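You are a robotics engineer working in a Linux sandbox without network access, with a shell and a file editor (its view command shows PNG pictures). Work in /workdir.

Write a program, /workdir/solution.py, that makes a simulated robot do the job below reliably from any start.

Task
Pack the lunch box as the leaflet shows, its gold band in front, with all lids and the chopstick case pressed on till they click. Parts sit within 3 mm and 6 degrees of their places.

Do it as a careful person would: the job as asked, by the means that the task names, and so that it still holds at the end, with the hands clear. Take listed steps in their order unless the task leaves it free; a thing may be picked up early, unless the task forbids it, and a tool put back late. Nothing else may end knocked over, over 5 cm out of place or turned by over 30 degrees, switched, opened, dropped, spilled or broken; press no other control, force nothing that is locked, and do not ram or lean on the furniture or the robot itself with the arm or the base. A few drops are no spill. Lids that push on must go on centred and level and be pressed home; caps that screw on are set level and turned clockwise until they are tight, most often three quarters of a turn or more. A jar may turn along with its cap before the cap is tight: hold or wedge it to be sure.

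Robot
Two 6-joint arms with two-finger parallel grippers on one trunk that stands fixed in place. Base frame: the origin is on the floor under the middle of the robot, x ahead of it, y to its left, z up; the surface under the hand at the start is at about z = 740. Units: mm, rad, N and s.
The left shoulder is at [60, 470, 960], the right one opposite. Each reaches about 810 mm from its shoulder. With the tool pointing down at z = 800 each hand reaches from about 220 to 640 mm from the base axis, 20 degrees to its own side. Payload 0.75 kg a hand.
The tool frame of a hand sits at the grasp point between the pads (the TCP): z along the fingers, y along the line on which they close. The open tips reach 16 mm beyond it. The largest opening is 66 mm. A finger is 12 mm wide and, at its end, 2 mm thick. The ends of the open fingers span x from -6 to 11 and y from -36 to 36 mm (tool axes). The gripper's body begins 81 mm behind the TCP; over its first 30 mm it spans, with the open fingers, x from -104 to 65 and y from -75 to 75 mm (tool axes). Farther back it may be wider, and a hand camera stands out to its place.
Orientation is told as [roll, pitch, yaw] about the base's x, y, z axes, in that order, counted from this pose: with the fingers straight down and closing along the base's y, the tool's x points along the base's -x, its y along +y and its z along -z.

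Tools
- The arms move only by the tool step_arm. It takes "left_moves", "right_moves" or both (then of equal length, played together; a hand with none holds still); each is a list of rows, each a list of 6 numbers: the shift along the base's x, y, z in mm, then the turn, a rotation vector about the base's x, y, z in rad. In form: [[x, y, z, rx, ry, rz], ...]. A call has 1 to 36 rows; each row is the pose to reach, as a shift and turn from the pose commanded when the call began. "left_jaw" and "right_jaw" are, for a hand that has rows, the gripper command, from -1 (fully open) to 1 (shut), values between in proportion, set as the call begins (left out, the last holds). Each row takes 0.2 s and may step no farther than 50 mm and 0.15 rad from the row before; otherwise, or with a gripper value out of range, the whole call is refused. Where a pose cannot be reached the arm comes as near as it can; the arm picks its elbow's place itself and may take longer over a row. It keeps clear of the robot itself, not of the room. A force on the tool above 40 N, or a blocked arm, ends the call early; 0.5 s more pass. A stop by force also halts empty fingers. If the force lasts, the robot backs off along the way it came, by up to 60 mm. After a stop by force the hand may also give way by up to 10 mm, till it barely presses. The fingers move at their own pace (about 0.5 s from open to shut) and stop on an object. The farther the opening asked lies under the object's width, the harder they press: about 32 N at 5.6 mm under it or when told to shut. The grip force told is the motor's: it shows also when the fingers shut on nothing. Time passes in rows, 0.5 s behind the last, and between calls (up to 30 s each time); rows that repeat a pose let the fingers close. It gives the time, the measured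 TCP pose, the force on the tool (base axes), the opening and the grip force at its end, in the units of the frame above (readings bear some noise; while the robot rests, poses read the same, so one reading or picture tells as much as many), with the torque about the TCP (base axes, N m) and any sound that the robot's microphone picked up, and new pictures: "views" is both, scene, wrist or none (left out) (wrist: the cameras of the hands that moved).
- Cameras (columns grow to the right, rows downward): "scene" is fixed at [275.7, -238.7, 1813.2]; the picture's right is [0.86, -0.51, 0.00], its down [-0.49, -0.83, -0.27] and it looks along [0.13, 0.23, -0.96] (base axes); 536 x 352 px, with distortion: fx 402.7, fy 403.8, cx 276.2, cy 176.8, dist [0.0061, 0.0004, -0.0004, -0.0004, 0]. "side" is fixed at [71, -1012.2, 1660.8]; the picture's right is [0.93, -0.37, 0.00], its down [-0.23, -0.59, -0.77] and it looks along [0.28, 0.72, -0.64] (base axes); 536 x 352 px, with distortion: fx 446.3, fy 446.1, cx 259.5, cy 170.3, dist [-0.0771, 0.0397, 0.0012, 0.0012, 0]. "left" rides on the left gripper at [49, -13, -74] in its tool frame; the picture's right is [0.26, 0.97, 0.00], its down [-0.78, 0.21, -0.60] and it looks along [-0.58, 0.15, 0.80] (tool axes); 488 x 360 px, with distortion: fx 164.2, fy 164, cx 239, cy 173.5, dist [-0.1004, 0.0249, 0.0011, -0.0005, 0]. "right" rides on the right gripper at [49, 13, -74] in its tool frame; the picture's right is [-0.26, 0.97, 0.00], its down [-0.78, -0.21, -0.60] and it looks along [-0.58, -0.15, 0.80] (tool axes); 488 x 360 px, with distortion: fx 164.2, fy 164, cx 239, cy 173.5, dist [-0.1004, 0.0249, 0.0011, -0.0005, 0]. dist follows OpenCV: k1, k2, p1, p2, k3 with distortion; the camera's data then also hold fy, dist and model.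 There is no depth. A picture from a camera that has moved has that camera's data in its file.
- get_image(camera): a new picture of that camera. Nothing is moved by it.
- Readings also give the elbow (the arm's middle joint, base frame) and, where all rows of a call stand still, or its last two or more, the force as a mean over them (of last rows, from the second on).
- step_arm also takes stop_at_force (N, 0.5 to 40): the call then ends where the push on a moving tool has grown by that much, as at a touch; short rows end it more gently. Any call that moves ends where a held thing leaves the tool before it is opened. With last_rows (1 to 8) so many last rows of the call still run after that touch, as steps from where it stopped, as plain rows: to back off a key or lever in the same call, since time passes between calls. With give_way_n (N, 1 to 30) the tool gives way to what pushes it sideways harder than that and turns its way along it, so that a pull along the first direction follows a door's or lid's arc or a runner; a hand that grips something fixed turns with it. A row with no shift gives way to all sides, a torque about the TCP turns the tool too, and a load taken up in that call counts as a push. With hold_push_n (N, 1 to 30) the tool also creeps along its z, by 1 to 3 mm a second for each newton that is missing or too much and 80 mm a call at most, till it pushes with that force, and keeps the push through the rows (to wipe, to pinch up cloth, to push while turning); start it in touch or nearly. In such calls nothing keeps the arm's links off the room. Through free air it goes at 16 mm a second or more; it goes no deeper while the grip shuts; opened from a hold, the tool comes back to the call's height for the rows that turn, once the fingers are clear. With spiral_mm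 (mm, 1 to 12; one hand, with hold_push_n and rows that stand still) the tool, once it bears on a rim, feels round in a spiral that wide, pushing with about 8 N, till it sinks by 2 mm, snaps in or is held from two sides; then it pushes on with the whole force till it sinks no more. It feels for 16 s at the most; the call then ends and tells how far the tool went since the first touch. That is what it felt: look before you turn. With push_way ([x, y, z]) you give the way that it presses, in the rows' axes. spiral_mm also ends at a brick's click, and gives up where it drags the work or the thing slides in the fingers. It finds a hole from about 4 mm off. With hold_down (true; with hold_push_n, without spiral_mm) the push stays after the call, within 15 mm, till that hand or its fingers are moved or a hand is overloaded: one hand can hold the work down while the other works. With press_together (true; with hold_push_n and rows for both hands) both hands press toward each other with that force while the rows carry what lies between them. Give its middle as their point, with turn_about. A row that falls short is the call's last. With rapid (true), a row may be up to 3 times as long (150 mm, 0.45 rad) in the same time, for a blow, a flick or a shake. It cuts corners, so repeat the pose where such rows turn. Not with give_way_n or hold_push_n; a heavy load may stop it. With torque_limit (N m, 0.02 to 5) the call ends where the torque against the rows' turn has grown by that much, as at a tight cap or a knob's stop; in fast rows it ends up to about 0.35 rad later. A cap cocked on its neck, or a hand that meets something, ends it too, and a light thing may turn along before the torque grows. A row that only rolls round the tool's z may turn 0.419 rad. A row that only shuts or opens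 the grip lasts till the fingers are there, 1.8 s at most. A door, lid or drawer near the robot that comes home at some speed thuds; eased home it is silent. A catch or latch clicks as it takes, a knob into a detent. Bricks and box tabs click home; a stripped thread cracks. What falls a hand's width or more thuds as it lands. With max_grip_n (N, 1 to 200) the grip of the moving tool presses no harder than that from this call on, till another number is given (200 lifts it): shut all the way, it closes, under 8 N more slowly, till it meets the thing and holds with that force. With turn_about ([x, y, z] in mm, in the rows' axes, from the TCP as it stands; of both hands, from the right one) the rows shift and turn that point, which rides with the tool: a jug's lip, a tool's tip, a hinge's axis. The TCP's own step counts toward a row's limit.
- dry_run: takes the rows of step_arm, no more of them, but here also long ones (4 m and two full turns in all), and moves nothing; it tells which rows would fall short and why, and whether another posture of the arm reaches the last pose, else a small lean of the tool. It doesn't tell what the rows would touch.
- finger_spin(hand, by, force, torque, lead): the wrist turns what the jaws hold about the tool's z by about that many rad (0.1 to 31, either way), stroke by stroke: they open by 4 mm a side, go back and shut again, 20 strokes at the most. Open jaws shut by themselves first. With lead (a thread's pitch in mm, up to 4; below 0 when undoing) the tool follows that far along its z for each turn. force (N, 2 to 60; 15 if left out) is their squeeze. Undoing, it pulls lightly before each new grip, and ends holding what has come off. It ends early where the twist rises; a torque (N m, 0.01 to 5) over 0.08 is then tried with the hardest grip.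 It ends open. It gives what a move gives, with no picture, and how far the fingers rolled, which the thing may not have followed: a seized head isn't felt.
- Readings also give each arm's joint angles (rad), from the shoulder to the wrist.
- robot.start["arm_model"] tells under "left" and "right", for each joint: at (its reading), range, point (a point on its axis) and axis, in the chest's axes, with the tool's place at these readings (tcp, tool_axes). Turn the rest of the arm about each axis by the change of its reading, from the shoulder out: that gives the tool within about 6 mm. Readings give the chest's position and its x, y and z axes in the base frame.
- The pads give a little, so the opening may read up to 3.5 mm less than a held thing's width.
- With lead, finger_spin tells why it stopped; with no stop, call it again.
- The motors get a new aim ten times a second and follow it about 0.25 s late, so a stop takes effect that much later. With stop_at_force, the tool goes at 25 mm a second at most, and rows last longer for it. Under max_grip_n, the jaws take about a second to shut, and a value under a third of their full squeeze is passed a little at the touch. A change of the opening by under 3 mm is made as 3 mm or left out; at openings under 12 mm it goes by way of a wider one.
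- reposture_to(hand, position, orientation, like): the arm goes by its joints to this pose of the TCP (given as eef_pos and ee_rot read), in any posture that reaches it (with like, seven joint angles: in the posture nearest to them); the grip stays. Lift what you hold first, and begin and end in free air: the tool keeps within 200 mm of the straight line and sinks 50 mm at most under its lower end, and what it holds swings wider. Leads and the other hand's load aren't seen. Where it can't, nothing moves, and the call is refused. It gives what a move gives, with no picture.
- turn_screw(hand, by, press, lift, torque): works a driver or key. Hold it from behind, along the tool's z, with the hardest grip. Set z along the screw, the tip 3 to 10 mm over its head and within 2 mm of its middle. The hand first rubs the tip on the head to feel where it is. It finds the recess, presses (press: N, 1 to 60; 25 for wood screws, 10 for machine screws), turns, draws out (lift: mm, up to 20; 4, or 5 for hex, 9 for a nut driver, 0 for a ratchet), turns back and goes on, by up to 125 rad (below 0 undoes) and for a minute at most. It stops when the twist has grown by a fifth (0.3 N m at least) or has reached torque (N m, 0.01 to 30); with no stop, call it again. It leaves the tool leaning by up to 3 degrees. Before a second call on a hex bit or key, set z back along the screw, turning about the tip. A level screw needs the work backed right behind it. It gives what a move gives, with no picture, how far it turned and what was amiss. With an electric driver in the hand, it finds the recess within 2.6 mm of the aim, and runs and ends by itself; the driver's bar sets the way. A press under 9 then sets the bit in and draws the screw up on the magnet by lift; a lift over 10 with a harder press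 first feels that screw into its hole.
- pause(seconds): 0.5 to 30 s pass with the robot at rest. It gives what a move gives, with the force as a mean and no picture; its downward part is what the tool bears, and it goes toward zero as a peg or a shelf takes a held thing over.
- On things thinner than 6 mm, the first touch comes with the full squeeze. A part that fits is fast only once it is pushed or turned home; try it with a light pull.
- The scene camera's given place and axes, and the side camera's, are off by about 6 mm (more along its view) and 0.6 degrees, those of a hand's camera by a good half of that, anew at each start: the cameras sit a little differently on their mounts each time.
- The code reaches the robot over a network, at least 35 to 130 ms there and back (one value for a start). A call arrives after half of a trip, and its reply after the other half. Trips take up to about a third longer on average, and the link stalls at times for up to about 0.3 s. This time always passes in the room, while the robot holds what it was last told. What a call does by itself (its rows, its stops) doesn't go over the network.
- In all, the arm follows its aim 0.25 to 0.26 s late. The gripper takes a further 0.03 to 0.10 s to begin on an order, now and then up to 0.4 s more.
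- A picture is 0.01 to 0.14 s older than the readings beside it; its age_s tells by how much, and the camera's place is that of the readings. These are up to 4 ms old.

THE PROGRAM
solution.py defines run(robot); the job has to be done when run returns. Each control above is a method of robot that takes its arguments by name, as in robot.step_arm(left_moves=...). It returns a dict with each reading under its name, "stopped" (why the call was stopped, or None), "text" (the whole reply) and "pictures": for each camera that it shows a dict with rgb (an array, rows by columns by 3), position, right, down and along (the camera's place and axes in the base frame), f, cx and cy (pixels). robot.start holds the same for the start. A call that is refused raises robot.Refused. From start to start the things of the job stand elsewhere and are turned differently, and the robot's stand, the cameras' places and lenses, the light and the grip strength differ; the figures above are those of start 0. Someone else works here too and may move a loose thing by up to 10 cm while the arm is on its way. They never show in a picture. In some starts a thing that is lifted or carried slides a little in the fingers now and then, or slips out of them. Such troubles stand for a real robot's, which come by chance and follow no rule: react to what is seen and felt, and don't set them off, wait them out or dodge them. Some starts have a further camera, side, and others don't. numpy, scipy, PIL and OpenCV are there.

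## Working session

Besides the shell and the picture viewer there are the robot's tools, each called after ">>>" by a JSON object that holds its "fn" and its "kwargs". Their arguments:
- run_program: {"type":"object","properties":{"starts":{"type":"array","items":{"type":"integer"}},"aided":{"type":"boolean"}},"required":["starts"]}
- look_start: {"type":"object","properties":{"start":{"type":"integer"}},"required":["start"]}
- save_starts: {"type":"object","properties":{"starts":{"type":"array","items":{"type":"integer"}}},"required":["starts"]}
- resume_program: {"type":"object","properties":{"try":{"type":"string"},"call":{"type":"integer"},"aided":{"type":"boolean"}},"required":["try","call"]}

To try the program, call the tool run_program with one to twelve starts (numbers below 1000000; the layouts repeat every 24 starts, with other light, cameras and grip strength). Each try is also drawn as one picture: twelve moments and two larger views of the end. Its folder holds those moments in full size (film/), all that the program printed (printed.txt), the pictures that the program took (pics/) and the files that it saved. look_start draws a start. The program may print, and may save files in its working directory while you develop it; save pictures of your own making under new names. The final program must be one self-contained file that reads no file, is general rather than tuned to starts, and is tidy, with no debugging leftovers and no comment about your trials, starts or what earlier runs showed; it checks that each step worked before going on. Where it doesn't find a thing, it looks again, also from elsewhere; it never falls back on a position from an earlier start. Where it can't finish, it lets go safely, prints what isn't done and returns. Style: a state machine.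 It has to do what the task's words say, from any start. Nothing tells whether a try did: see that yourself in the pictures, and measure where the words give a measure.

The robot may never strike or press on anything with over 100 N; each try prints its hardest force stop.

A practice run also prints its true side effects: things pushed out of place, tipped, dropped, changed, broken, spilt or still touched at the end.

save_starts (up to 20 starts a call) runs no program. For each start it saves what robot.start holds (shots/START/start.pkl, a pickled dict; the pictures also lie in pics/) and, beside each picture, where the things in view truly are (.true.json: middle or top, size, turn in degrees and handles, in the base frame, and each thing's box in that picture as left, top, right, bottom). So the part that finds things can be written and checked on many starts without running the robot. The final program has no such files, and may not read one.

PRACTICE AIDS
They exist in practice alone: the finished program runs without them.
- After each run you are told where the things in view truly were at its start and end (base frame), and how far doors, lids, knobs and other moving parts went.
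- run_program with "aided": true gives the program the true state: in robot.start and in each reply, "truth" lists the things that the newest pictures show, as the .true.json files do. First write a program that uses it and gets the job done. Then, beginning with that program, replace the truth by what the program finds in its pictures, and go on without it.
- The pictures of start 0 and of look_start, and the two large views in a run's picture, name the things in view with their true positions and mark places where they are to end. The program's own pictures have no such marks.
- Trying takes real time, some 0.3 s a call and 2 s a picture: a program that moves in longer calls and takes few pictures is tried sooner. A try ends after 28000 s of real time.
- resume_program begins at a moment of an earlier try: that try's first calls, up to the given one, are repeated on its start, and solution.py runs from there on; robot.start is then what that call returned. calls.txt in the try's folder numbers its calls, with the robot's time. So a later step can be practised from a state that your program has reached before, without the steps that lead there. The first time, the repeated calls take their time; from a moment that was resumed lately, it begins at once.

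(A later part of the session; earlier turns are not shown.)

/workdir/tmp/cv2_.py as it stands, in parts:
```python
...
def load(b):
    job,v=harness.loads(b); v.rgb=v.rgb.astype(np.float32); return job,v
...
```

View /workdir/runs/056_start310/film.png

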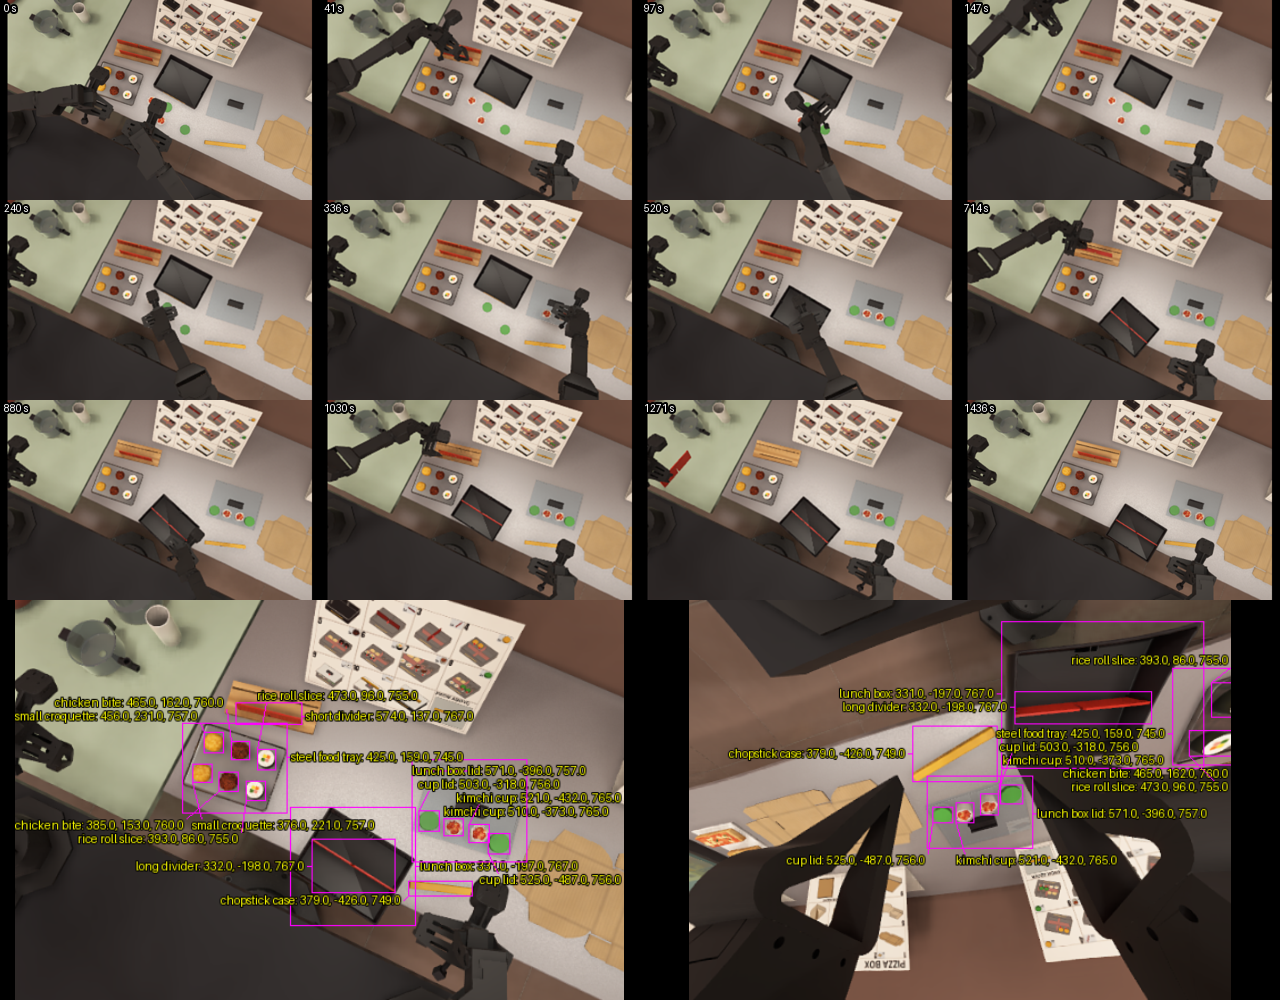

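```bash
cd /workdir/tmp; cat tr.py; python tr.py 056_start310 'lunch box' | head -40; grep -v "nudge\|sink\|rock" ../runs/056_start310/dbg.txt | sed -n 112,171p | cut -c1-160
```

```text
"tr.py RUN name... : when the true pose of things changed"
import sys,pickle,glob,numpy as np
sys.path.insert(0,'/workdir')
run=glob.glob('/workdir/runs/'+sys.argv[1]+'*')[0]
L=pickle.load(open(run+'/log.pkl','rb')); last={}
for i,(n,k,r) in enumerate(L):
    for t in r.get('truth') or []:
        if t['name'] in sys.argv[2:]:
            p=np.r_[t['centre'],t['yaw'],t['tilt']]
            if t['name'] not in last or abs(p-last[t['name']]).max()>1.5:
                print(i,round(r.get('time_s',0)),t['name'],p.round(0)); last[t['name']]=p
0 0 lunch box [ 562. -126.  767.  -94.    0.]
252 485 lunch box [ 560. -126.  767.  -94.    0.]
253 490 lunch box [383. -96. 767. -95.   0.]
254 491 lunch box [380. -96. 768. -96.   0.]
324 611 lunch box [380. -94. 767. -95.   0.]
367 682 lunch box [ 340. -155.  767. -106.    0.]
408 762 lunch box [ 384. -100.  767.  -97.    0.]
409 763 lunch box [385. -98. 767. -97.   0.]
436 816 lunch box [ 351. -151.  767. -108.    0.]
472 888 lunch box [ 383. -102.  767.  -98.    0.]
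473 889 lunch box [384. -97. 767. -96.   0.]
497 934 lunch box [ 348. -153.  767. -107.    0.]
531 1004 lunch box [ 383. -101.  767.  -98.    0.]
532 1005 lunch box [384. -99. 767. -97.   0.]
556 1052 lunch box [ 361. -128.  767. -100.    0.]
600 1131 lunch box [ 318. -193.  767. -109.    0.]
641 1216 lunch box [ 379. -101.  767.  -97.    0.]
642 1218 lunch box [382. -95. 767. -96.   0.]
666 1264 lunch box [ 343. -158.  767. -107.    0.]
702 1335 lunch box [ 380. -100.  767.  -97.    0.]
703 1337 lunch box [383. -96. 767. -96.   0.]
728 1386 lunch box [ 331. -197.  767.  -97.    0.]
[209 407s] part cup lid right [-0.9 -0.8 -0.3 -0. ] 1.0 49
[212 411s] part cup lid right [-0.5  0.1 -0.3  0. ] 1.0 37
[212 411s] STATE take cup lid
[215 414s] part cup lid right [ 0.1  0.1 -0.6 -0. ] 1.0 36
[222 426s] gripped 46.3 5.3 [ 0.  -0.9  0.1 -0.3 -0.2 -0.5]
[224 430s] STATE carry cup lid
[228 438s]   fits [(0.96, 22), (1.0, 23)]
[228 438s] held [-0.4 -0.2 -1.5  0.   0.   0. ] (0.96, 22) 46.3
[228 438s] part box lid right [ 1.2 -1.9 -0.3  0.1] 0.99 66
[232 446s]   fits [(0.96, 22), (0.96, 22)]
[232 446s] held [-0.2  0.1 -0.2 -0.   0.   0. ] (0.96, 22) 46.3
[232 446s] part box lid right [-2.3  1.1 -0.4 -0.2] 1.0 59
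[237 457s] over [ 0.  -1.1  0.6 -0.1 -0.2 -0. ]
[237 457s] STATE set_down cup lid
[238 460s] STATE ease_in cup lid
[238 460s] down [-0.8  1.2  0.2  0.3  0.2  0.2] 4.0
[242 467s] STATE inspect cup lid
[244 468s] part cup lid right [-1.7  2.1 -0.3  0. ] 0.95 35
[244 468s] STATE next_step cup lid
[244 468s] STATE clear_way cup lid
[244 468s] STATE fetch_box 
[248 477s] box right [-0.5  1.1  0.   0.1] 0.96 26 6.7
[252 485s] wall 3.6
[261 502s] box right [-1.2 -0.6 -0.2  0.4] 0.95 93 35.3
[261 502s] station error [-1.2 -0.6  0.3]
[261 502s] STATE level_box 
[264 506s] box right [-1.2  1.4 -0.  -0. ] 0.94 64 16.4
[272 518s] level right -0.67 [ 340.6 -151.3  744. ]
[278 533s] box left [ 0.9 -3.3 -0.7  0.3] 0.94 78 77.7
[286 544s] level left -1.19 [350.4 -40.4 744. ]
[288 548s] STATE next_step 
[288 548s] STATE approach long divider
[288 548s]   short False 344.10254359663236 0.2729155124801106
[288 548s] plan left 7.7 [65.  0. 35.] 20.0 True
[291 553s] part long divider left [-0.4 -1.8 -0.   0.5] 0.94 144
[294 559s] part long divider left [ 5.5 -0.8  0.1 -0.4] 0.91 124
[294 559s] STATE take long divider
[297 562s] part long divider left [ 3.5 -0.4  0.   0.2] 0.68 89
[303 574s] gripped 2.3 32.9 [-0.5 -0.7  0.5 -0.5 -0.   0. ]
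[305 578s] STATE carry long divider
[309 585s]   fits [(0.97, 36), (0.92, 35)]
[309 585s] held [ 5.6  0.  -5.5 -0.  -8.5 -0. ] (0.97, 36) 2.3
[309 585s] box left [-1.5  0.2  0.2 -0.7] 0.88 29 0.0
[313 591s]   fits [(0.94, 34), (0.92, 34)]
[313 591s] held [ 0.5  0.1 -0.5  0.1 -0.9  0. ] (0.94, 34) 2.3
[313 591s] box left [-0.   0.   0.3  0.1] 0.85 28 0.0
[318 602s] over [-1.   0.4 -0.6  0.2 -0.1 -0.5]
[318 602s] STATE slot_in long divider
[333 627s]   fits [(0.67, 24), (0.47, 16)]
[333 627s] held [ 0.  -0.1 -0.6 -0.1 -0.7  0. ] (0.67, 24) 2.3
[341 635s] down [-0.4  2.   0.8 -0.  -0.2  0.5] 7.5
[346 644s] STATE inspect long divider
[351 652s] box left [0.  2.6 0.2 0.3] 0.91 51 2.8
[351 652s] part long divider left [-0.9 -2.8  0.1  0.6] 0.9 121
[351 652s] box left [0.3 0.5 0.3 0.5] 0.94 76 24.5
[351 652s] part long divider left [-1.9  0.4  0.  -0.5] 0.96 173
[351 652s] spots long divider [2.9 0.4] [2.6 0.2]
[351 652s] PLACED long divider [2.8 0.3 0. ] 179.9 False None
[351 652s] STATE next_step long divider
[351 652s] STATE approach short divider
```

```bash
cd /workdir; grep -n "def travel" -A32 src/g_plan.py; sed -n 81,96p src/i_job.py; grep -n "def top" -A8 src/f_scene.py; cd tmp; python - <<'P'
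import sys,pickle,numpy as np
sys.path.insert(0,'/workdir')
np.set_printoptions(suppress=True,precision=2,linewidth=170)
L=pickle.load(open('/workdir/runs/056_start310/log.pkl','rb'))
for i in range(363,371):
    n,k,r=L[i]
    print(i,n,r.get('time_s'),r.get('left_eef_pos'),r.get('left_ee_rot'),r.get('left_force'),r.get('left_joint angles'),{a:b for a,b in r.items() if 'reach' in a or 'heard' in a})
    if 'left_moves' in k and i in(366,367): print(np.array(k['left_moves']))
P
```

```text
    def use(self, arm):
        """Get the other hand out of this one's way."""
        for other in self.arms:
            if other is not arm and distance(other.pose, rest_pose(other)) > 20:
                self.arm = other
                travel(other, rest_pose(other))
        self.arm = arm

    def above(self, tool, grip=None, room=10.0):
        """A tool pose raised till the hand, and the part that it has by this grip, clear all that stands about."""
        lowest = apply(tool, hand_points(OPEN))[:, 2].min()
        if grip is not None:
            lowest = min(lowest, apply(compose(tool, inverse(grip)), block(self.part.kind.size))[:, 2].min())
            lowest -= self.part.place[0][2] * self.part.clicked
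        return raised(tool, self.scene.top([self.part]) + room - lowest)

181:    def top(self, without=()):
182-        return max(pose[0][2] + size[2] for pose, size, _ in self.solids(without))
183-
184-
185-def clearance(points, solids):
186-    """The least distance from these points to the table and to the solids that stand on it."""
187-    least = points[:, 2].min() - TABLE
188-    for pose, size, is_round in solids:
189-        low = points[points[:, 2] < pose[0][2] + size[2] + least]
363 step_arm 670.5 [571.7, 170.5, 790.1] [0.049, -0.417, -1.424] [2.6, -1.3, 3.7] [0.424, 0.88, 0.0, 1.15, 0.419, 0.881, -1.223] {}
364 step_arm 673.1 [571.1, 170.7, 788.9] [0.044, -0.417, -1.427] [-9.3, 3.8, 3.7] [0.422, 0.881, 0.0, 1.15, 0.422, 0.885, -1.229] {}
365 step_arm 674.9 [569.5, 172.1, 804.7] [0.038, -0.412, -1.424] [-1.3, 0.2, -6.5] [0.422, 0.852, 0.0, 1.15, 0.408, 0.918, -1.21] {}
366 step_arm 676.7 [572.2, 171.2, 846.2] [0.046, -0.415, -1.421] [3.4, -2.4, -6.0] [0.422, 0.794, 0.0, 1.114, 0.384, 0.997, -1.162] {}
[[-0.46  0.26 13.36 -0.   -0.    0.  ]
 [-0.92  0.53 26.72 -0.   -0.    0.  ]
 [-1.16  0.66 34.73 -0.   -0.    0.  ]
 [-1.32  0.76 38.74 -0.   -0.    0.  ]
 [-1.38  0.79 40.07 -0.   -0.    0.  ]
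 [-1.38  0.79 40.07 -0.   -0.    0.  ]]
367 step_arm 682.4 [327.8, -96.3, 847.1] [0.012, -0.468, -0.129] [1.4, -7.5, 1.8] [1.262, 1.025, 0.0, 0.677, -0.447, 1.271, 1.232] {}
[[   0.17    0.68    0.2     0.      0.      0.  ]
 [ -14.22  -14.66   -1.54    0.02    0.02    0.06]
 [ -26.25  -28.09   -1.58    0.03    0.04    0.12]
 [ -38.3   -41.56   -1.58    0.04    0.05    0.18]
 [ -50.38  -55.04   -1.54    0.05    0.07    0.24]
 [ -62.48  -68.54   -1.46    0.06    0.08    0.31]
 [ -74.62  -82.05   -1.34    0.07    0.08    0.37]
 [ -86.78  -95.57   -1.19    0.07    0.09    0.44]
 [ -97.77 -110.24    1.4     0.06    0.09    0.5 ]
 [-112.49 -121.21  -18.21    0.1     0.11    0.57]
 [-124.68 -134.63  -18.1     0.09    0.1     0.64]
 [-136.89 -148.03  -18.      0.09    0.1     0.7 ]
 [-149.12 -161.4   -17.92    0.08    0.1     0.77]
 [-161.36 -174.73  -17.85    0.07    0.09    0.83]
 [-173.61 -188.03  -17.78    0.06    0.08    0.9 ]
 [-185.86 -201.29  -17.72    0.04    0.08    0.96]
 [-198.12 -214.51  -17.67    0.02    0.07    1.03]
 [-210.38 -227.68  -17.62   -0.01    0.06    1.09]
 [-222.63 -240.79  -17.56   -0.03    0.05    1.15]
 [-234.87 -253.85  -17.5    -0.06    0.04    1.21]
 [-247.11 -266.82  -17.42   -0.1     0.04    1.27]
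 [-247.11 -266.82  -17.42   -0.1     0.04    1.27]
 [-247.11 -266.82  -17.42   -0.1     0.04    1.27]
 [-247.11 -266.82  -17.42   -0.1     0.04    1.27]
 [-247.11 -266.82  -17.42   -0.1     0.04    1.27]]
368 step_arm 684.0 [326.8, -95.6, 886.2] [0.007, -0.468, -0.129] [-0.4, 0.3, -5.0] [1.262, 0.99, 0.0, 0.616, -0.435, 1.354, 1.189] {}
369 pause 685.1 [326.8, -95.8, 886.9] [0.005, -0.468, -0.127] [0.8, -1.5, -4.4] [1.262, 0.99, 0.0, 0.614, -0.435, 1.354, 1.189] {}
370 get_image None None None None None {}
```

```bash
cd /workdir; grep -n "def travel" -B22 -A32 src/*.py | cut -d- -f2- | cut -c1-150; grep -n "def solids" -A16 src/f_scene.py
```

```text
86-            arm.offset = part[6:12]
87-            arm.mount = compose(nudged((TIP, np.eye(3)), part[12:]), (mount[0] - TIP, mount[1]))
88-        return nudged(box, np.array([x[-3], x[-2], 0, 0, 0, x[-1] / 100]))
89-
90-    def misses(x):
91-        place = install(x)
92-        errors = [root @ difference(compose(compose(arm.pose_at(q), arm.mount), seen), place)
93-                  for arm, q, seen, root in terms]
94-        return np.concatenate([e / (1 + e @ e / 12) ** 0.35 for e in errors] + [x[:-3]])
95-
96-    return install(least_squares(misses, np.zeros(len(arms) * len(spread) + 3), x_scale="jac", max_nfev=25).x)
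97-
98-
99-def rest_pose(arm):
100-    return np.array([270.0, 400.0 * arm.sign, 1010.0]), hand_turn(np.pi)
101-
102-
103-def hub_pose(arm):
104-    """Where a hand has room to turn its wrist over, with a long part in it."""
105-    return np.array([330.0, 250.0 * arm.sign, 980.0]), hand_turn(np.pi)
106-
107-
src/d_box.py:108:def travel(arm, pose, height=900.0, pace=40.0):
109-    """Go to a pose with the tool at least at this height on the way, round what is out of reach."""
110-    if arm.pose[1][2, 2] > -0.4 or abs(arm.q[3]) > 1.7:
111-        arm.swing(hub_pose(arm))
112-    here = arm.pose
113-    start, end = (raised(p, max(height - p[0][2], 0.0)) for p in (here, pose))
114-    stops = [start, end]
115-    if min(arm.margin(arm.pose_at(q)) for q in arm.line(start, end, pace)) < 0:
116-        hub = np.array([330.0, 250.0 * arm.sign, max(height, 900.0)])
117-        stops[1:1] = [(hub, start[1]), (hub, end[1])]
118-    arm.move(*stops, pose, pace=pace)
119-
120-
121-def find_box(arms):
122-    """Where the box roughly is, by the cameras of hands that are not yet calibrated."""
123-    for y, x in itertools.product((0.0, -150.0, 150.0), (520.0, 400.0)):
124-        for arm in arms:
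125-            travel(arm, view_pose(arm, np.array([x, y, TABLE]), 420.0, back=220.0))
126-            box = search_box(arm.look())
127-            travel(arm, rest_pose(arm))
128-            if box is not None:
129-                return box
130-    raise Failed("the lunch box is not found")
131-
132-
133-def aligned(pose, like):
134-    """The box's pose, turned end for end if that makes it agree with another."""
135-    return compose(pose, flat_pose(0, 0, 0, np.pi)) if pose[1][:, 0] @ like[1][:, 0] < 0 else pose
136-
137-
138-def tint_of(views):
139-    """The camera's colour cast, from the bright and pale things that it shows."""
140-    rgb = np.concatenate([view.rgb[view.hidden == 0][::7] for view in views])
168:    def solids(self, without=(), walls=True):
169-        """(pose, size, round) of all that a hand could run into."""
170-        solids = [(self.tray, TRAY[:2] + (4.0,), False), (self.holder, HOLDER, False)] + sides(self.tray, TRAY, 3.0)
171-        if walls:
172-            solids += sides(self.box, BOX, WALL)
173-            solids += [(pose, RIBS, False) for pose, _, _ in sides(self.box, BOX - 4, WALL)]
174-        for part in self.parts:
175-            if part is self.lid and part not in without:
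176-                solids += [(part.pose, BOX_LID.size[:2] + (LID_TOP,), False), (part.pose, CLIP, False)]
177-            elif part not in without:
178-                solids.append((part.pose, part.kind.size, part.kind.round))
179-        return solids
180-
181-    def top(self, without=()):
182-        return max(pose[0][2] + size[2] for pose, size, _ in self.solids(without))
183-
184-
```

```bash
cd /workdir; sed -n 165,340p src/i_job.py; cat tmp/vw.py
```

```text
    # ---- looking

    def look_over(self, arm, point, height=300.0, roll=0.0, back=30.0):
        self.use(arm)
        travel(arm, view_pose(arm, point, height, back, roll=roll))
        return arm.look()

    def look_close(self, arm, part):
        """A view from straight above a part, as near as the hand can safely come."""
        self.use(arm)
        travel(arm, self.above(view_pose(arm, part.pose[0], 160.0), room=14.0))
        return arm.look()

    def look_across(self, arm):
        """A view from over the box's middle, with its length across the picture."""
        box = self.scene.box
        toward = arm.shoulder - box[0]
        roll = wrap(yaw_of(box) + np.pi / 2 - np.arctan2(toward[1], toward[0]), np.pi)
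        return self.look_over(arm, box[0], 260.0, roll, back=0.0)

    def look_round(self, point, scale):
        """Views of a point from all round, at this many times the nearest distance."""
        arm, views = self.nearest_first(point)[0], []
        self.use(arm)
        for height, back, across in scale * ALL_ROUND:
            pose = view_pose(arm, point, point[2] - TABLE + height, back, across)
            travel(arm, max(pose, self.above(pose, room=30.0), key=lambda pose: pose[0][2]))
            views.append(arm.look())
        return views

    def see_box(self, view, spread=4.0, least=0.65):
        """Follow the box in this view; tells whether it is seen about where it was."""
        fit = fit_box(view, self.scene.box, [spread, spread, 0.4, 0.002, 0.002, spread / 150])
        say('box', view.arm.side, difference(fit.pose, self.scene.box)[[0, 1, 2, 5]] * [1, 1, 1, 100], round(fit.support, 2), fit.count, round(np.linalg.eigvalsh(fit.information[:2, :2])[0], 1)) #dbg
        if fit.support < least or fit.count < 16 or distance(fit.pose, self.scene.box) > 2 * spread + 3:
            return False
        self.scene.move_box(flat_pose(*fit.pose[0][:2], TABLE, yaw_of(fit.pose)))
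        return True

    def see_part(self, part, view, spread=4.0, least=0.6):
        """Follow a part in this view, by its skin or else its outline; tells whether it is seen about where it was."""
        fit = fit_part(part.kind, [view], part.pose, (spread, 0.5, 0.003, spread / 100),
                       neighbours=self.scene.twins(part, part.pose))
        say('part', part.kind.name, view.arm.side, difference(fit.pose, part.pose)[[0, 1, 2, 5]] * [1, 1, 1, 100], round(fit.support, 2), fit.count) #dbg
        least = 0.4 if part.kind.slots else least       # a divider's side mirrors what is beside it
        clear = min(fit.count / 15, fit.support / least) >= max(1 - 0.3 * part.overlooked, 0.3)
        pose = fit_skins(part, view, part.pose) or (fit.pose if clear else None)
        if pose is not None:
            self.scene.put(part, upright(part.kind, pose, part.pose[0][2]))
        return pose is not None

    def see_start(self, view, spread, least=0.6):
        """Follow the part that is to be taken, and the box if it lies in that; tells whether the plan still suits."""
        before = self.part.pose
        if self.scene.is_in_box(self.part):
            self.see_box(view, spread)
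        return self.see_part(self.part, view, spread, least) and swivel(self.part.pose, before) < 0.15

    def see_contents(self, parts, views):
        """Measure parts against the box, as the mean over the views that show both; gives those that any does."""
        scene, spots = self.scene, {}
        for view in views:
            for part in parts if self.see_box(view, 3.0) else ():
                if self.see_part(part, view, 3.0, least=0.5):
                    spots.setdefault(part, []).append(apply(inverse(scene.box), part.pose[0]))
        for part, seen in spots.items():
            say('spots', part.kind.name, *(s[:2] - (part.base or part).place[0][:2] for s in seen)) #dbg
            scene.put(part, (apply(scene.box, np.mean(seen, 0)), part.pose[1]))
        return list(spots)

    def see_neighbours(self, view):
        """Make sure of the small parts round the one in work; tells whether they all still stand where they stood."""
        for other in self.scene.parts:
            before = other.pose
            if (other.kind.round and other is not self.part and not self.scene.is_in_box(other)
                    and other.astray is None and distance(before, self.part.pose) < 160
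                    and view.shows(view.project(apply(before, other.kind.corners))).mean() > 0.8
                    and not self.see_part(other, view, least=0.4)):
                self.find_part(other)
                if distance(other.pose, before) > 6:
                    return False
        return True

    def see_held(self, view):
        """Measure the grip on the part in work, and leave that part out of the view."""
        plan, part, kind = self.plan, self.part, self.part.kind
        expected = compose(view.tool, inverse(plan.grip))
        if part.astray is None:
            pose = fit_skins(part, view, expected, held=True)
        else:
            pose = refit_body(kind, view, expected, 3.0, 0.12)
        match = 'skin' #dbg
        if pose is None:
            twins = self.scene.twins(part, expected) if kind is CUP_LID else ()
            fit = fit_held(kind, view, expected, apply(plan.grip, PAD), twins)
            pose = fit.pose if fit.support > 0.5 and fit.count >= 12 else expected
            match = round(fit.support, 2), fit.count #dbg
        say('held', difference(compose(inverse(expected), pose), flat_pose(0, 0, 0)) * [1, 1, 1, 100, 100, 100], match, view.width) #dbg
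        plan.grip = compose(inverse(pose), view.tool)
        view.hide(apply(pose, block(CLIP if kind is BOX_LID else kind.size)), view.hidden)

    def see_goal(self, view, spread):
        """Follow what the held part is to go in or on; tells whether that is seen about where it was."""
        base = self.plan.base
        if base is self.scene.lid:
            return self.see_part(base, view, spread)
        if beyond(self.goal[0], self.scene.box, BOX) > 0:
            return True
        seen = self.see_box(view, spread, 0.3 if self.part.kind is BOX_LID else 0.65)
        return (base is not None and self.see_part(base, view, 1.5 if seen else spread)) or seen

    def find_box(self):
        """Look for the box from above with either hand, each time where it last showed; once shut, for its lid."""
        lid = self.scene.lid
        if lid.clicked:
            view = self.look_across(self.nearest_first(lid.pose[0])[0])
            if self.see_part(lid, view, least=0.5) or self.find_part(lid):
                return
            raise Failed("the shut box is not found again")
        box, height = self.scene.box, 330.0
        for arm, roll in itertools.product(self.nearest_first(box[0]), (0.0, 0.0, 0.8, -0.8)):
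            view = self.look_over(arm, box[0], height, roll * arm.sign)
            if box is self.scene.box and self.see_box(view):
                return
            guess, height = search_box(view, box[0][:2] - 300, box[0][:2] + 300), 390.0
            if guess is not None:
                fit = fit_box(view, aligned(guess, self.scene.box), [15, 15, 1, 0.003, 0.003, 0.1], (16, 10, 6, 4, 2.5))
                say('box found', fit.pose[0], np.degrees(yaw_of(fit.pose)), round(fit.support, 2), shows_whole_box(view, fit.pose)) #dbg
                box = flat_pose(*fit.pose[0][:2], TABLE, yaw_of(fit.pose))
                if fit.support > 0.75 and shows_whole_box(view, box):
                    self.scene.move_box(box)
                    return
        raise Failed("the lunch box is not found again")

    def find_part(self, part):
        """Look for a part round where it was, then all over the table; tells whether it stands anywhere."""
        views = []
        near = [(self.nearest_first(part.pose[0])[0], part.pose[0], 150.0)]
        far = [(arm, np.r_[spot, TABLE], 600.0) for arm in self.arms for spot in SURVEY[arm.side]]
        for (arm, spot, span), roll in itertools.product(near + far, (0.0, 1.2, -1.2)):
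            views = views[-8:] + [self.look_over(arm, spot, 260.0, roll)]
            low, high = np.maximum(part.pose[0][:2] - span, WORK_LOW), np.minimum(part.pose[0][:2] + span, WORK_HIGH)
            pose = self.scene.locate(part, views, low, high)
            if pose is not None:
                part.overlooked += distance(pose, part.pose) < 7
                self.scene.put(part, (pose[0], part.pose[1]) if part.kind.round else aligned(pose, part.pose))
                return True
        part.astray = part.pose[0]
        return False

    def find_fallen(self, part):
        """The pose of a part that may lie any way up: round where it went astray, or else anywhere on the table."""
        kind, best = part.kind, (0.45, None)
        for spot in (part.astray[:2],) + SURVEY["left"] + SURVEY["right"]:
            views = self.look_round(np.r_[spot, TABLE + 15], 1.5)
            worth, pose = locate_fallen(self.scene, part, views, np.array(spot), 220.0)
            say('fallen?', round(worth, 2), pose and (pose[0], pose[1][:, 2])) #dbg
            if worth > 0.35:
                middle = apply(pose, middle_of(kind))
                views = self.look_round(middle, 1.0 if kind.round else 1.5)
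                if kind.round and beyond(middle, self.scene.box, BOX) < 0:
                    self.see_box(views[0], 8.0)
                    for view in views:
                        hide_walls(self.scene, view, middle)
                closer = locate_fallen(self.scene, part, views, middle[:2], max(kind.patch[:2]) / 2 + 45)
                say('FALLEN', kind.name, round(closer[0], 2), closer[1] and (closer[1][0], round(np.degrees(np.arccos(closer[1][1][2, 2]))))) #dbg
                best = max(best, closer, key=FIRST)
            if best[0] > 0.6:
                break
        if best[1] is None:
            raise Failed(f"the {kind.name} is not found again")
        return best[1]

    # ---- states: getting ready

    def survey(self):
"vw.py RUN first last x y z [r k]: crops of the views in a span of calls"
from fl import *
import glob
run=glob.glob('/workdir/runs/'+sys.argv[1]+'*')[0].split('/')[-1]; a,b=map(int,sys.argv[2:4]); c=np.array(sys.argv[4:7],float)
r,k=(map(int,sys.argv[7:9]) if len(sys.argv)>7 else (40,3))
L,X=log_of(run); base=X.get('base',0)
calls=[i+base for i,e in enumerate(L) if a<=i+base<=b and e[0]=='get_image' and e[1]['camera']!='scene']
ims=[crop(view_at(run,n),c,r,k) for n in calls]; print(calls)
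n=max(1,1500//(2*r*k)); ims+=[ims[0]*0]*(-len(ims)%n)
save(np.vstack([np.hstack(ims[i:i+n]) for i in range(0,len(ims),n)]),'a')
```

```bash
cd /workdir; sed -n 1,103p src/e_parts.py; sed -n 125,235p src/e_parts.py
```

```text
# ---------------------------------------------------------------- the parts, and how they look

def ramp(values, start, end):
    return np.clip((values - start) / (end - start), 0, 1).astype(np.float32)


def is_red(view):
    return ramp(view.hues()[0], 0.45, 0.7)


def is_green(view):
    warm, cool = view.hues()
    return ramp(warm, -0.2, -0.4) * ramp(cool, -0.3, -0.5)


def is_yellow(view):
    warm, cool = view.hues()
    return ramp(cool, -0.45, -0.65) * ramp(warm, 0.55, 0.4) * ramp(warm, -0.2, -0.05)


def is_brown(view):
    return ramp(view.hues()[0], 0.35, 0.55) * ramp(view.colours()[0], 1.0, 0.75)


def is_kimchi(view):
    return ramp(view.hues()[0], 0.22, 0.42) * ramp(view.colours()[0], 0.55, 0.85)


def is_white(view):
    return ramp(view.colours().min(0), 0.7, 1.05)


def is_black(view):
    return ramp(view.colours().max(0), 0.62, 0.42)


def redness(view):
    red, green, _ = view.colours()
    return red - 1.2 * green


def greenness(view):
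    red, green, blue = view.colours()
    return 2 * green - red - blue


def yellowness(view):
    red, green, blue = view.colours()
    return (red + green) / 2 - blue


def brownness(view):
    red, _, blue = view.colours()
    return red - 1.3 * blue


def whiteness(view):
    return view.colours().min(0)


def rim_light(view):
    grey = whiteness(view)
    return 2 * cv2.morphologyEx(grey, cv2.MORPH_TOPHAT, cv2.getStructuringElement(cv2.MORPH_ELLIPSE, (5, 5)))


@dataclass(eq=False)
class Kind:
    """A sort of part.  Its frame lies in the middle of its underside, x along its length."""
    name: str
    size: tuple
    colour: callable            # view -> 1 where the picture has its colour, else 0
    patch: tuple                # length, width and height of the level patch that has this colour
    edges: callable             # view -> image that falls across its outline
    corners: np.ndarray         # of the convex body whose silhouette is that outline
    roughness: float            # pixels by which its true outline strays
    pinch: tuple                # width and height at which the pads hold it
    squeeze: float              # N
    proud: float = 0.0          # how far it stands above its seat before it clicks
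    crown: tuple = None         # a food's top as a flat cone: x, y and height of its peak, and its slope

    @property
    def round(self):
        return self.size[0] == self.size[1]

    @property
    def edible(self):
        return self in (CROQUETTE, CHICKEN, RICE)

    @property
    def slots(self):
        return self in (LONG_DIVIDER, SHORT_DIVIDER)

    @property
    def snaps(self):
        return self in (CUP_LID, BOX_LID, CASE)

    def outline(self, eye):
        outline = hull_outline(self.corners, eye)
        if self is BOX_LID:
            return outline[(abs(outline[:, 0, 1]) > 11) | (outline[:, 0, 2] < 20)]
        return outline[outline[:, 0, 2] > 9.9] if self is CUP_LID else outline




@dataclass(eq=False)
class Part:
    kind: Kind
    place: tuple                # where the leaflet has it, in the frame of its base
    base: object = None         # the part that it is pressed onto, if that is not the box
    pose: tuple = None          # where it was last seen
    skins: tuple = ()           # the pattern on a food's top, as first and as last seen
    astray: np.ndarray = None   # the point near which it may have fallen since
    clicked: bool = False
    packed: bool = False
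    flaw: str = None            # what was still amiss when it was left as it is
    tries: int = 0
    rescues: int = 0            # how often it was to be picked up as it lay
    overlooked: int = 0         # how often a look has missed it, though it was there


def leaflet():
    """The parts in the order of the leaflet's steps."""
    floor, back, front, inner, outer = 4.0, 42.25, -42.25, 30.5, 81.5
    places = [(LONG_DIVIDER, 0, 0, floor, 0), (SHORT_DIVIDER, 0, 0, floor, np.pi / 2),
              (CROQUETTE, -inner, back, floor, 0), (CROQUETTE, -outer, back, floor, 0),
              (CHICKEN, outer, back, floor, 0), (CHICKEN, inner, back, floor, 0),
              (RICE, -inner, front, floor, 0), (RICE, -outer, front, floor, 0),
              (CUP, inner, front, floor, 0), (CUP, outer, front, floor, 0)]
    parts = [Part(kind, flat_pose(*place)) for kind, *place in places]
    parts += [Part(CUP_LID, flat_pose(0, 0, 22.0), cup) for cup in parts[-2:]] + [Part(BOX_LID, flat_pose(0, 0, 46.0))]
    return parts + [Part(CASE, flat_pose(0, 0, CASE_SEAT), parts[-1])]


def fit_edges(kind, views, pose, spread, reaches, neighbours, pivot=(0, 0, 0)):
    """Fit a part's outline where these neighbours do not blur it."""
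    sense = "peaks" if kind is CUP else "falls"
    sights = [Sight(view, kind.edges(view), kind.outline, view.hidden.copy(), sense) for view in views]
    for sight, other in itertools.product(sights, neighbours):
        sight.view.hide(apply(other.pose, other.kind.corners), sight.hidden, margin=1)
    reaches = [max(reach, 3 * kind.roughness) for reach in reaches]
    return fit_outline(sights, pose, spread, reaches, 0.06, kind.roughness, pivot)


def fit_part(kind, views, pose, spread, reaches=(8, 4, 2.5), neighbours=()):
    """Fit a part that stands; spread is how far the pose may be off across, in height, in tilt and in yaw.

    A divider may always lean in its slot, and the outline of a round part tells neither tilt nor yaw.
    """
    across, height, tilt, yaw = spread
    turns = [1e-3, 1e-3, 1e-4] if kind.round else [max(tilt, 0.05 * kind.slots), tilt, yaw]
    return fit_edges(kind, views, pose, [across, across, height] + turns, reaches, neighbours)


def fit_held(kind, view, pose, pads, neighbours):
    """Fit a part that is held at this point of it.  One with flat sides can only slide and pivot between the pads."""
    fits, whole = [], replace(kind, corners=block(kind.size) * [1, 0.82, 1]) if kind.slots else kind
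    for slide, pivot, reaches in ((1.5, 0.04, (12, 7, 4, 2.5)), (5.0, 0.2, (24, 16, 10, 6, 4, 2.5))):
        spread = [3.0, 3.0, slide, 1e-3, 1e-3, 1e-4] if kind.round else [slide, 0.3, slide, 0.003, pivot, 0.002]
        fits.append(fit_edges(whole, [view], pose, spread, reaches, neighbours, pads))
    say('  fits', [(round(f.support, 2), f.count) for f in fits]) #dbg
    return fits[1] if fits[1].support > fits[0].support + 0.12 and not kind.edible else fits[0]


def upright(kind, pose, height):
    """The level pose, with its underside at this height, that has a part's grip where a leaning pose has it."""
    return flat_pose(*apply(pose, kind.pinch[1] * UP)[:2], height, yaw_of(pose))


def skin_of(kind, view, pose, half=11.9):
    """The fine pattern on a food's top, in a square of the food's frame."""
    x, y, height, slope = kind.crown
    points = grid_points((-half, -half), (half + 0.1, half + 0.1), 0.7, height)
    points[..., 2] -= slope * np.hypot(points[..., 0] - x, points[..., 1] - y)
    pixels = view.project(apply(pose, points)).astype(np.float32)
    patch = np.log(cv2.remap(view.rgb, pixels[..., 0], pixels[..., 1], cv2.INTER_CUBIC).clip(0) + 25)
    return cv2.GaussianBlur(patch, (0, 0), 1.0) - cv2.GaussianBlur(patch, (0, 0), 3.5)


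def fit_skin(kind, skin, view, pose, held, across=7.0):
    """How well a food's skin is seen, from 0 to 1, and where the food then lies, at most across from a pose.

    A held food may hang lower, and is squeezed between the pads.
    """
    closing = pose[1].T @ view.tool[1][:, 1]
    squeeze = 1 - view.width / kind.size[0] if held else 0.0
    spread = np.array([1.5, 2.0] if held else [0.2, 0.1])

    def seen(step, half=11.9):
        squash = np.eye(3) - (squeeze + step[4] / 20) * np.outer(closing, closing)
        return skin_of(kind, view, compose(pose, (np.r_[step[:2], step[3]], squash @ rot_z(step[2] / 20))), half)

    def misses(step):
        pattern = seen(step)
        return np.r_[14 * (pattern / length(pattern) - skin / length(skin)).ravel(), step[3:] / spread]
    trials = []
    for yaw in np.radians(np.arange(-180, 180, 5)):
        match = cv2.matchTemplate(seen(np.array([0, 0, 20 * yaw, 0, 0]), 11.9 + across), skin, cv2.TM_CCOEFF_NORMED)
        spot = 0.7 * np.array(np.unravel_index(match.argmax(), match.shape)) - across
        trials.append((match.max() + 0.1 * (abs(yaw) < 0.3), np.r_[rot_z(yaw)[:2, :2] @ spot, 20 * yaw, 0, 0]))
    step = max(trials, key=lambda trial: trial[0])[1]
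    for _ in range(10):
        slope = np.array([(misses(step + 0.25 * e) - misses(step - 0.25 * e)) / 0.5 for e in np.eye(5)]).T
        step = step - np.linalg.lstsq(slope, misses(step), rcond=None)[0].clip(-1, 1)
    match = 1 - length(misses(step)[:-2] / 14) ** 2 / 2
    say('  skin', kind.name, step * [1, 1, 2.86, 1, 1], round(match, 2)) #dbg
    return match, compose(pose, flat_pose(step[0], step[1], step[3], step[2] / 20))


def fit_skins(part, view, pose, held=False):
    """Where a food lies by the first of its skins that the view shows, if it is near enough to show any."""
    near = length(view.camera[0] - pose[0]) < 220
    fits = (fit_skin(part.kind, skin, view, pose, held) for skin in part.skins if near)
    return next((seen for match, seen in fits if match > (0.45 if swivel(seen, pose) < 0.3 else 0.58)), None)
```

```bash
cd /workdir/tmp; python vw.py 056_start306 815 838 497 60 760 50 3; cp a.png b.png; sed -n 95,167p ../src/f_scene.py; grep -n "WORK_LOW\|^SURVEY" ../src/*.py | head
```

```text
[817, 820, 823, 826, 829, 832, 835, 838]

    def slide_tray(self, way):
        """Note that the tray and its foods have gone this far along it, toward the end with the croquettes."""
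        shift = -way * self.tray[1][:, 0]
        self.tray = self.tray[0] + shift, self.tray[1]
        for part in self.of(CROQUETTE, CHICKEN, RICE):
            part.pose = part.pose[0] + shift, part.pose[1]

    def ground(self, part, point):
        """The height at which a part rests here."""
        kind, lid = part.kind, self.lid.pose
        if part.clicked and part is self.lid:
            return lid[0][2]
        if kind.snaps and (part.base is None or part.base.packed):
            seat = compose(part.base.pose if part.base else self.box, part.place)[0]
            if length((point - seat)[:2]) < 14:
                return seat[2] + kind.proud * (not part.clicked)
        if kind is not BOX_LID and lid is not None and beyond(point, lid, BOX_LID.size) < 0:
            return lid[0][2] + LID_TOP
        if beyond(point, self.box, BOX) < 0:
            return TABLE + (WALL if kind.round or kind.slots else BOX[2])
        if self.tray is None:
            return TABLE + 4.0 * (kind.slots or kind.edible)
        return TABLE + 4.0 * (beyond(point, self.tray, TRAY) < 0 or beyond(point, self.holder, HOLDER) < 0)

    def locate(self, part, views, low=WORK_LOW, high=WORK_HIGH):
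        """Where the views most clearly show a part of this one's kind that is none of the others, if anywhere."""
        kind, best = part.kind, (0.0, None)
        others = [other for other in self.parts if other is not part and other.pose is not None
                  and other.kind is not BOX_LID and other is not part.base
                  and not (other.packed and kind in (BOX_LID, CASE))]
        known = [(other.pose[0], kind.patch[0] / 2 + 2) for other in others if other.kind is kind]
        height = kind.patch[2] + (TABLE + 4 if part.pose is None else self.ground(part, part.pose[0]))
        for contrast, pose in search(views, kind.colour, kind.patch[:2], height, low, high, kind.round, known):
            pose = np.r_[pose[0][:2], self.ground(part, pose[0])], pose[1]
            if contrast < 0.35 or contrast + 0.9 < best[0] or kind is BOX_LID and pose[0][0] < self.edge + 30:
                continue
            if any(beyond(pose[0], other.pose, other.kind.size, other.kind.round) < 8 for other in others):
                continue
            corners = apply(pose, kind.corners)
            nearest = sorted((view for view in views if view.shows(view.project(corners)).mean() > 0.6),
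                             key=lambda view: length((view.camera[0] - pose[0]) * [1, 1, 0.5]))[:7]
            fits = [fit_part(kind, [view], pose, (8.0, 0.3, 1e-3, 0.1), (10, 6, 4, 2.5), self.twins(part, pose))
                    for view in nearest]
            say('cand', kind.name, round(contrast, 2), pose[0], [(round(fit.support, 2), fit.count) for fit in fits]) #dbg
            clear = [upright(kind, fit.pose, pose[0][2]) for fit in fits
                     if fit.support > (0.52 if kind is CUP else 0.65) and fit.count >= 15]
            worth = contrast + np.mean(sorted(fit.support for fit in fits)[-3:]) if len(clear) > len(fits) / 4 else 0.0
            if worth > best[0]:
                best = worth, nudged(pose, np.median([difference(fit, pose) for fit in clear], 0))
        return best[1]

    def find_all(self, views):
        """Find the parts not yet found; tells whether all now are."""
        for part in self.parts:
            if part.pose is None:
                part.pose = self.locate(part, views)
        if any(part.pose is None for part in self.parts):
            return False
        self.place_supports()
        return True

    def place_supports(self):
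        """The tray and the holder, from what stands in them.  The foods lie square to their tray."""
        long, short = (part.pose for part in self.of(LONG_DIVIDER, SHORT_DIVIDER))
        self.holder = flat_pose(*(long[0] + short[0])[:2] / 2, TABLE, yaw_of(long))
        foods = self.of(CROQUETTE, CHICKEN, RICE)
        centres = np.array([part.pose[0] for part in foods])
        along = centres[4:].mean(0) - centres[:2].mean(0)
        self.tray = flat_pose(*centres.mean(0)[:2], TABLE, np.arctan2(along[1], along[0]))
        for part in foods:
            part.pose = part.pose[0], self.tray[1]

../src/d_box.py:7:WORK_LOW, WORK_HIGH = np.array([130.0, -640.0]), np.array([820.0, 520.0])
../src/d_box.py:28:def search_box(view, low=WORK_LOW + [100, 150], high=WORK_HIGH):
../src/f_scene.py:120:    def locate(self, part, views, low=WORK_LOW, high=WORK_HIGH):
../src/i_job.py:3:SURVEY = {"left": ((300, 80), (330, 290), (560, 250)), "right": ((300, -130), (300, -380), (540, -330))}
../src/i_job.py:306:            low, high = np.maximum(part.pose[0][:2] - span, WORK_LOW), np.minimum(part.pose[0][:2] + span, WORK_HIGH)
```

View /workdir/tmp/b.png

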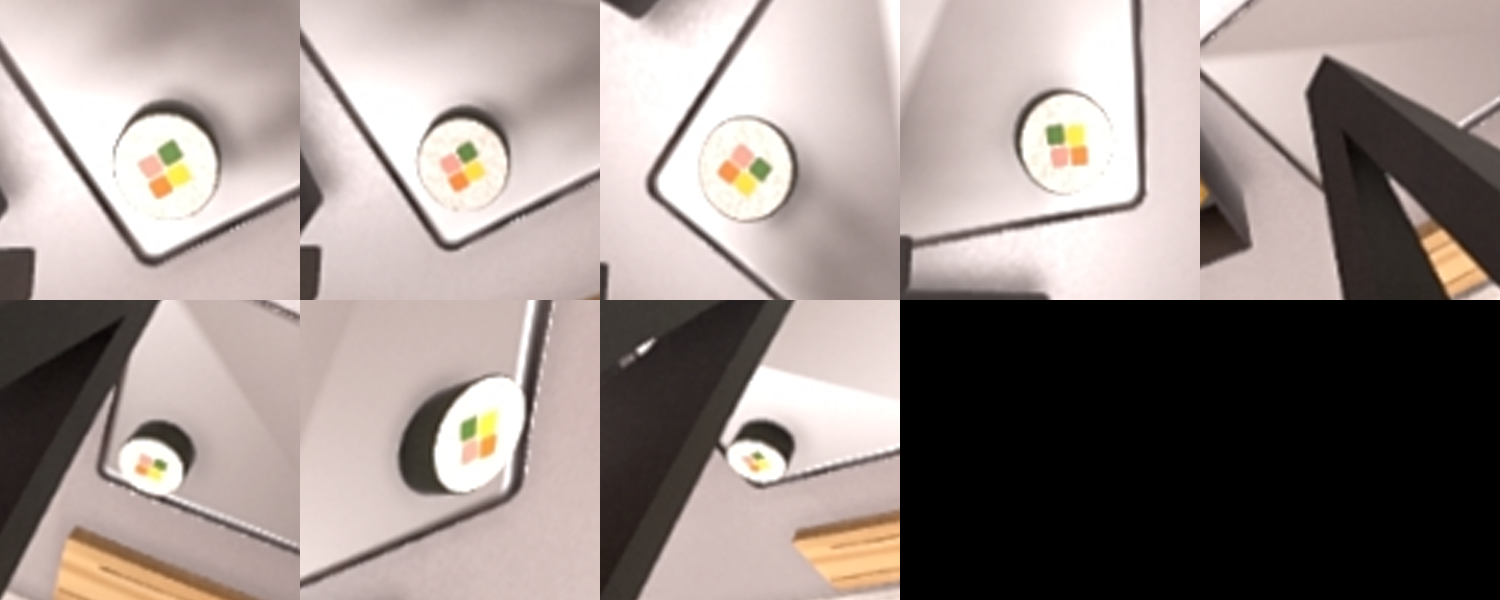

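```bash
cd /workdir; grep -n "^def search" -A48 src/c_view.py | head -90; grep -n "^def view_pose" -A22 src/d_box.py; sed -n 340,357p src/i_job.py; cat tmp/fl.py | head -40
```

```text
255:def search(views, feature, size, height, low, high, round_shape=False, known=(), hollow=False):
256-    """Level places where a rectangle or disc of this size is high in a feature and its surround low.
257-
258-    Of a hollow one only the rim counts.  known lists (middle, radius) of discs to leave out.
259-    Gives (contrast, pose) pairs, the best first.
260-    """
261-    gap, cell, steepest = (26.0, 5.0, 1.1) if hollow else (5.0, 3.0, 0.95)
262-    points = grid_points(low, high, cell, height)
263-    values, shown = mosaic(views, feature, points, steepest)
264-    for middle, radius in known:
265-        shown &= np.linalg.norm((points - middle)[..., :2], axis=-1) > radius
266-    values, shown = values * shown, shown.astype(np.float32)
267-    border = 8.0 + 0.06 * min(size)
268-    half = int((np.hypot(*size) / 2 + gap + border) / cell) + 1
269-    offsets = np.stack(np.meshgrid(*[np.arange(-half, half + 1) * cell] * 2, indexing="ij"), -1)
270-    turns = [0.0] if round_shape else np.arange(0, np.pi, np.pi / (45 if hollow or size[0] > 3 * size[1] else 18))
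271-    scores = []
272-    for yaw in turns:
273-        local = abs(offsets @ rot_z(yaw)[:2, :2])
274-        beyond = np.linalg.norm(local, axis=-1) - size[0] / 2 if round_shape else (local - np.array(size) / 2).max(-1)
275-        body = abs(beyond + 2) < 6 if hollow else beyond <= -min(gap, min(size) / 8)
276-        means, enough = [], True
277-        for zone, least in ((body, 0.55), ((beyond > gap) & (beyond < gap + border), 0.45)):
278-            kernel = (zone / zone.sum()).astype(np.float32)
279-            share = cv2.filter2D(shown, -1, kernel, borderType=cv2.BORDER_CONSTANT)
280-            means.append(cv2.filter2D(values, -1, kernel, borderType=cv2.BORDER_CONSTANT) / (share + 0.05))
281-            enough = enough & (share > least)
282-        scores.append(np.where(enough, means[0] - means[1], -1.0))
283-    best, which = np.max(scores, 0), np.argmax(scores, 0)
284-    found = []
285-    while best.max() > 0.1 and len(found) < 8:
286-        spot = np.unravel_index(best.argmax(), best.shape)
287-        pose = points[spot], rot_z(turns[which[spot]])
288-        found.append((float(best[spot]), pose))
289-        best[(abs((points - pose[0]) @ pose[1])[..., :2] < np.array(size) / 2 + 22).all(-1)] = -1
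290-    return found
57:def view_pose(arm, target, height, back=0.0, aside=0.0, roll=0.0):
58-    """A pose for looking at target from this height over the table, shifted till it is in reach."""
59-    toward = np.r_[arm.shoulder[:2] - target[:2], 0.0]
60-    toward /= length(toward)
61-    shifts = itertools.product(np.arange(-150.0, 500.0, 10.0), (0.0, 20.0, -20.0, 40.0, -40.0, 80.0, -80.0))
62-    for along, across in sorted(shifts, key=lambda shift: np.hypot(shift[0], 2 * shift[1])):
63-        eye = np.r_[target[:2], TABLE + height] + (back + along) * toward + (aside + across) * np.cross(UP, toward)
64-        pose = aimed(arm, eye, target, np.arctan2(toward[1], toward[0]) + roll)
65-        if arm.margin(pose) > 10:
66-            return pose
67-    return rest_pose(arm)
68-
69-
70-def calibrate(arms, mounts, sightings, box):
71-    """Fit the arms' joint offsets, their cameras' mounts and the box's place to (view, fit) pairs of the box."""
72-    terms = []
73-    for view, fit in sightings:
74-        slack = view.arm.jacobian(view.q, apply(inverse(view.tool), fit.pose[0])) * [1, 1, 1, 2.5, 1.5, 2.5] * 1e-3
75-        weight = fit.information @ np.linalg.inv(np.eye(6) + slack @ slack.T @ fit.information)
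76-        values, vectors = np.linalg.eigh((weight + weight.T) / 2)
77-        terms.append((view.arm, view.q, compose(inverse(view.camera), fit.pose),
78-                      (vectors * np.sqrt(np.maximum(values, 0))).T))
79-    spread = np.array([5, 5, 4, 0.003, 0.003, 0.012,                # the shoulder's pose
    def survey(self):
        """Calibrate the arms, and find all the parts."""
        for self.arm in self.arms:
            self.arm.restart()
            travel(self.arm, rest_pose(self.arm))
        box, views = calibrate_arms(self.arms)
        extra['cal'] = [(a.offset, a.mount, a.base) for a in self.arms]; extra['box'] = box #dbg
        scene = None
        for height, roll, back in ((340.0, 0.0, 30.0), (280.0, 1.0, 110.0), (240.0, -1.0, -30.0)):
            views += [self.look_over(arm, np.r_[spot, TABLE], height, roll, back)
                      for arm in self.arms for spot in SURVEY[arm.side]]
            scene = scene or Scene(box, views)
            if scene.find_all(views):
                self.scene = scene
                return self.level_tray
        raise Failed("not all parts are found")

    def level_tray(self):
from rep import *
def falls(run):
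    L,X=log_of(run)
    for F in X['falls']:
        job=harness.loads(F['job']); yield F,job,[view_at(run,c,job) for c in F['calls']]
def crop(v,c,r=45,k=2,pts=()):
    im=draw(v,pts,k,mask=False); u=(v.project(np.array(c,float)[None])[0]*k).astype(int); R=r*k
    im=cv2.copyMakeBorder(im,R,R,R,R,cv2.BORDER_CONSTANT); u=np.clip(u,0,[488*k,360*k])
    return im[u[1]:u[1]+2*R,u[0]:u[0]+2*R].copy()
if __name__=='__main__':
    rows=[]; sel=[int(a) for a in sys.argv[2:]]
    for F,job,V in falls(sys.argv[1]):
        if sel and F['i'] not in sel: continue
        r=np.hstack([crop(v,F['truth']['centre'],40,2) for v in V]); cv2.putText(r,f"{F['i']} t{F['truth']['tilt']}",(2,14),0,.5,(255,255,0)); rows.append(r)
    save(np.vstack(rows),'a')
def cached(names=None):
    import glob
    for f in sorted(glob.glob('/workdir/tmp/falls/*.pkl')):
        for n,(F,P) in enumerate(pickle.load(open(f,'rb'))):
            job=harness.loads(F['job']); part=job.scene.parts[F['i']]
            if names and not any(part.kind.name.startswith(x) for x in names) or F['truth']['centre'][2]<700: continue
            V=[]
            for r,pics in P:
                (h,p),=pics.items(); a=job.arms[h=='right']; a.read(r); V.append(C.View(p,a))
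            F['id']=f[19:22]+'/'+f[28:-4]+'.'+str(n)
            yield F,job,part,V
```

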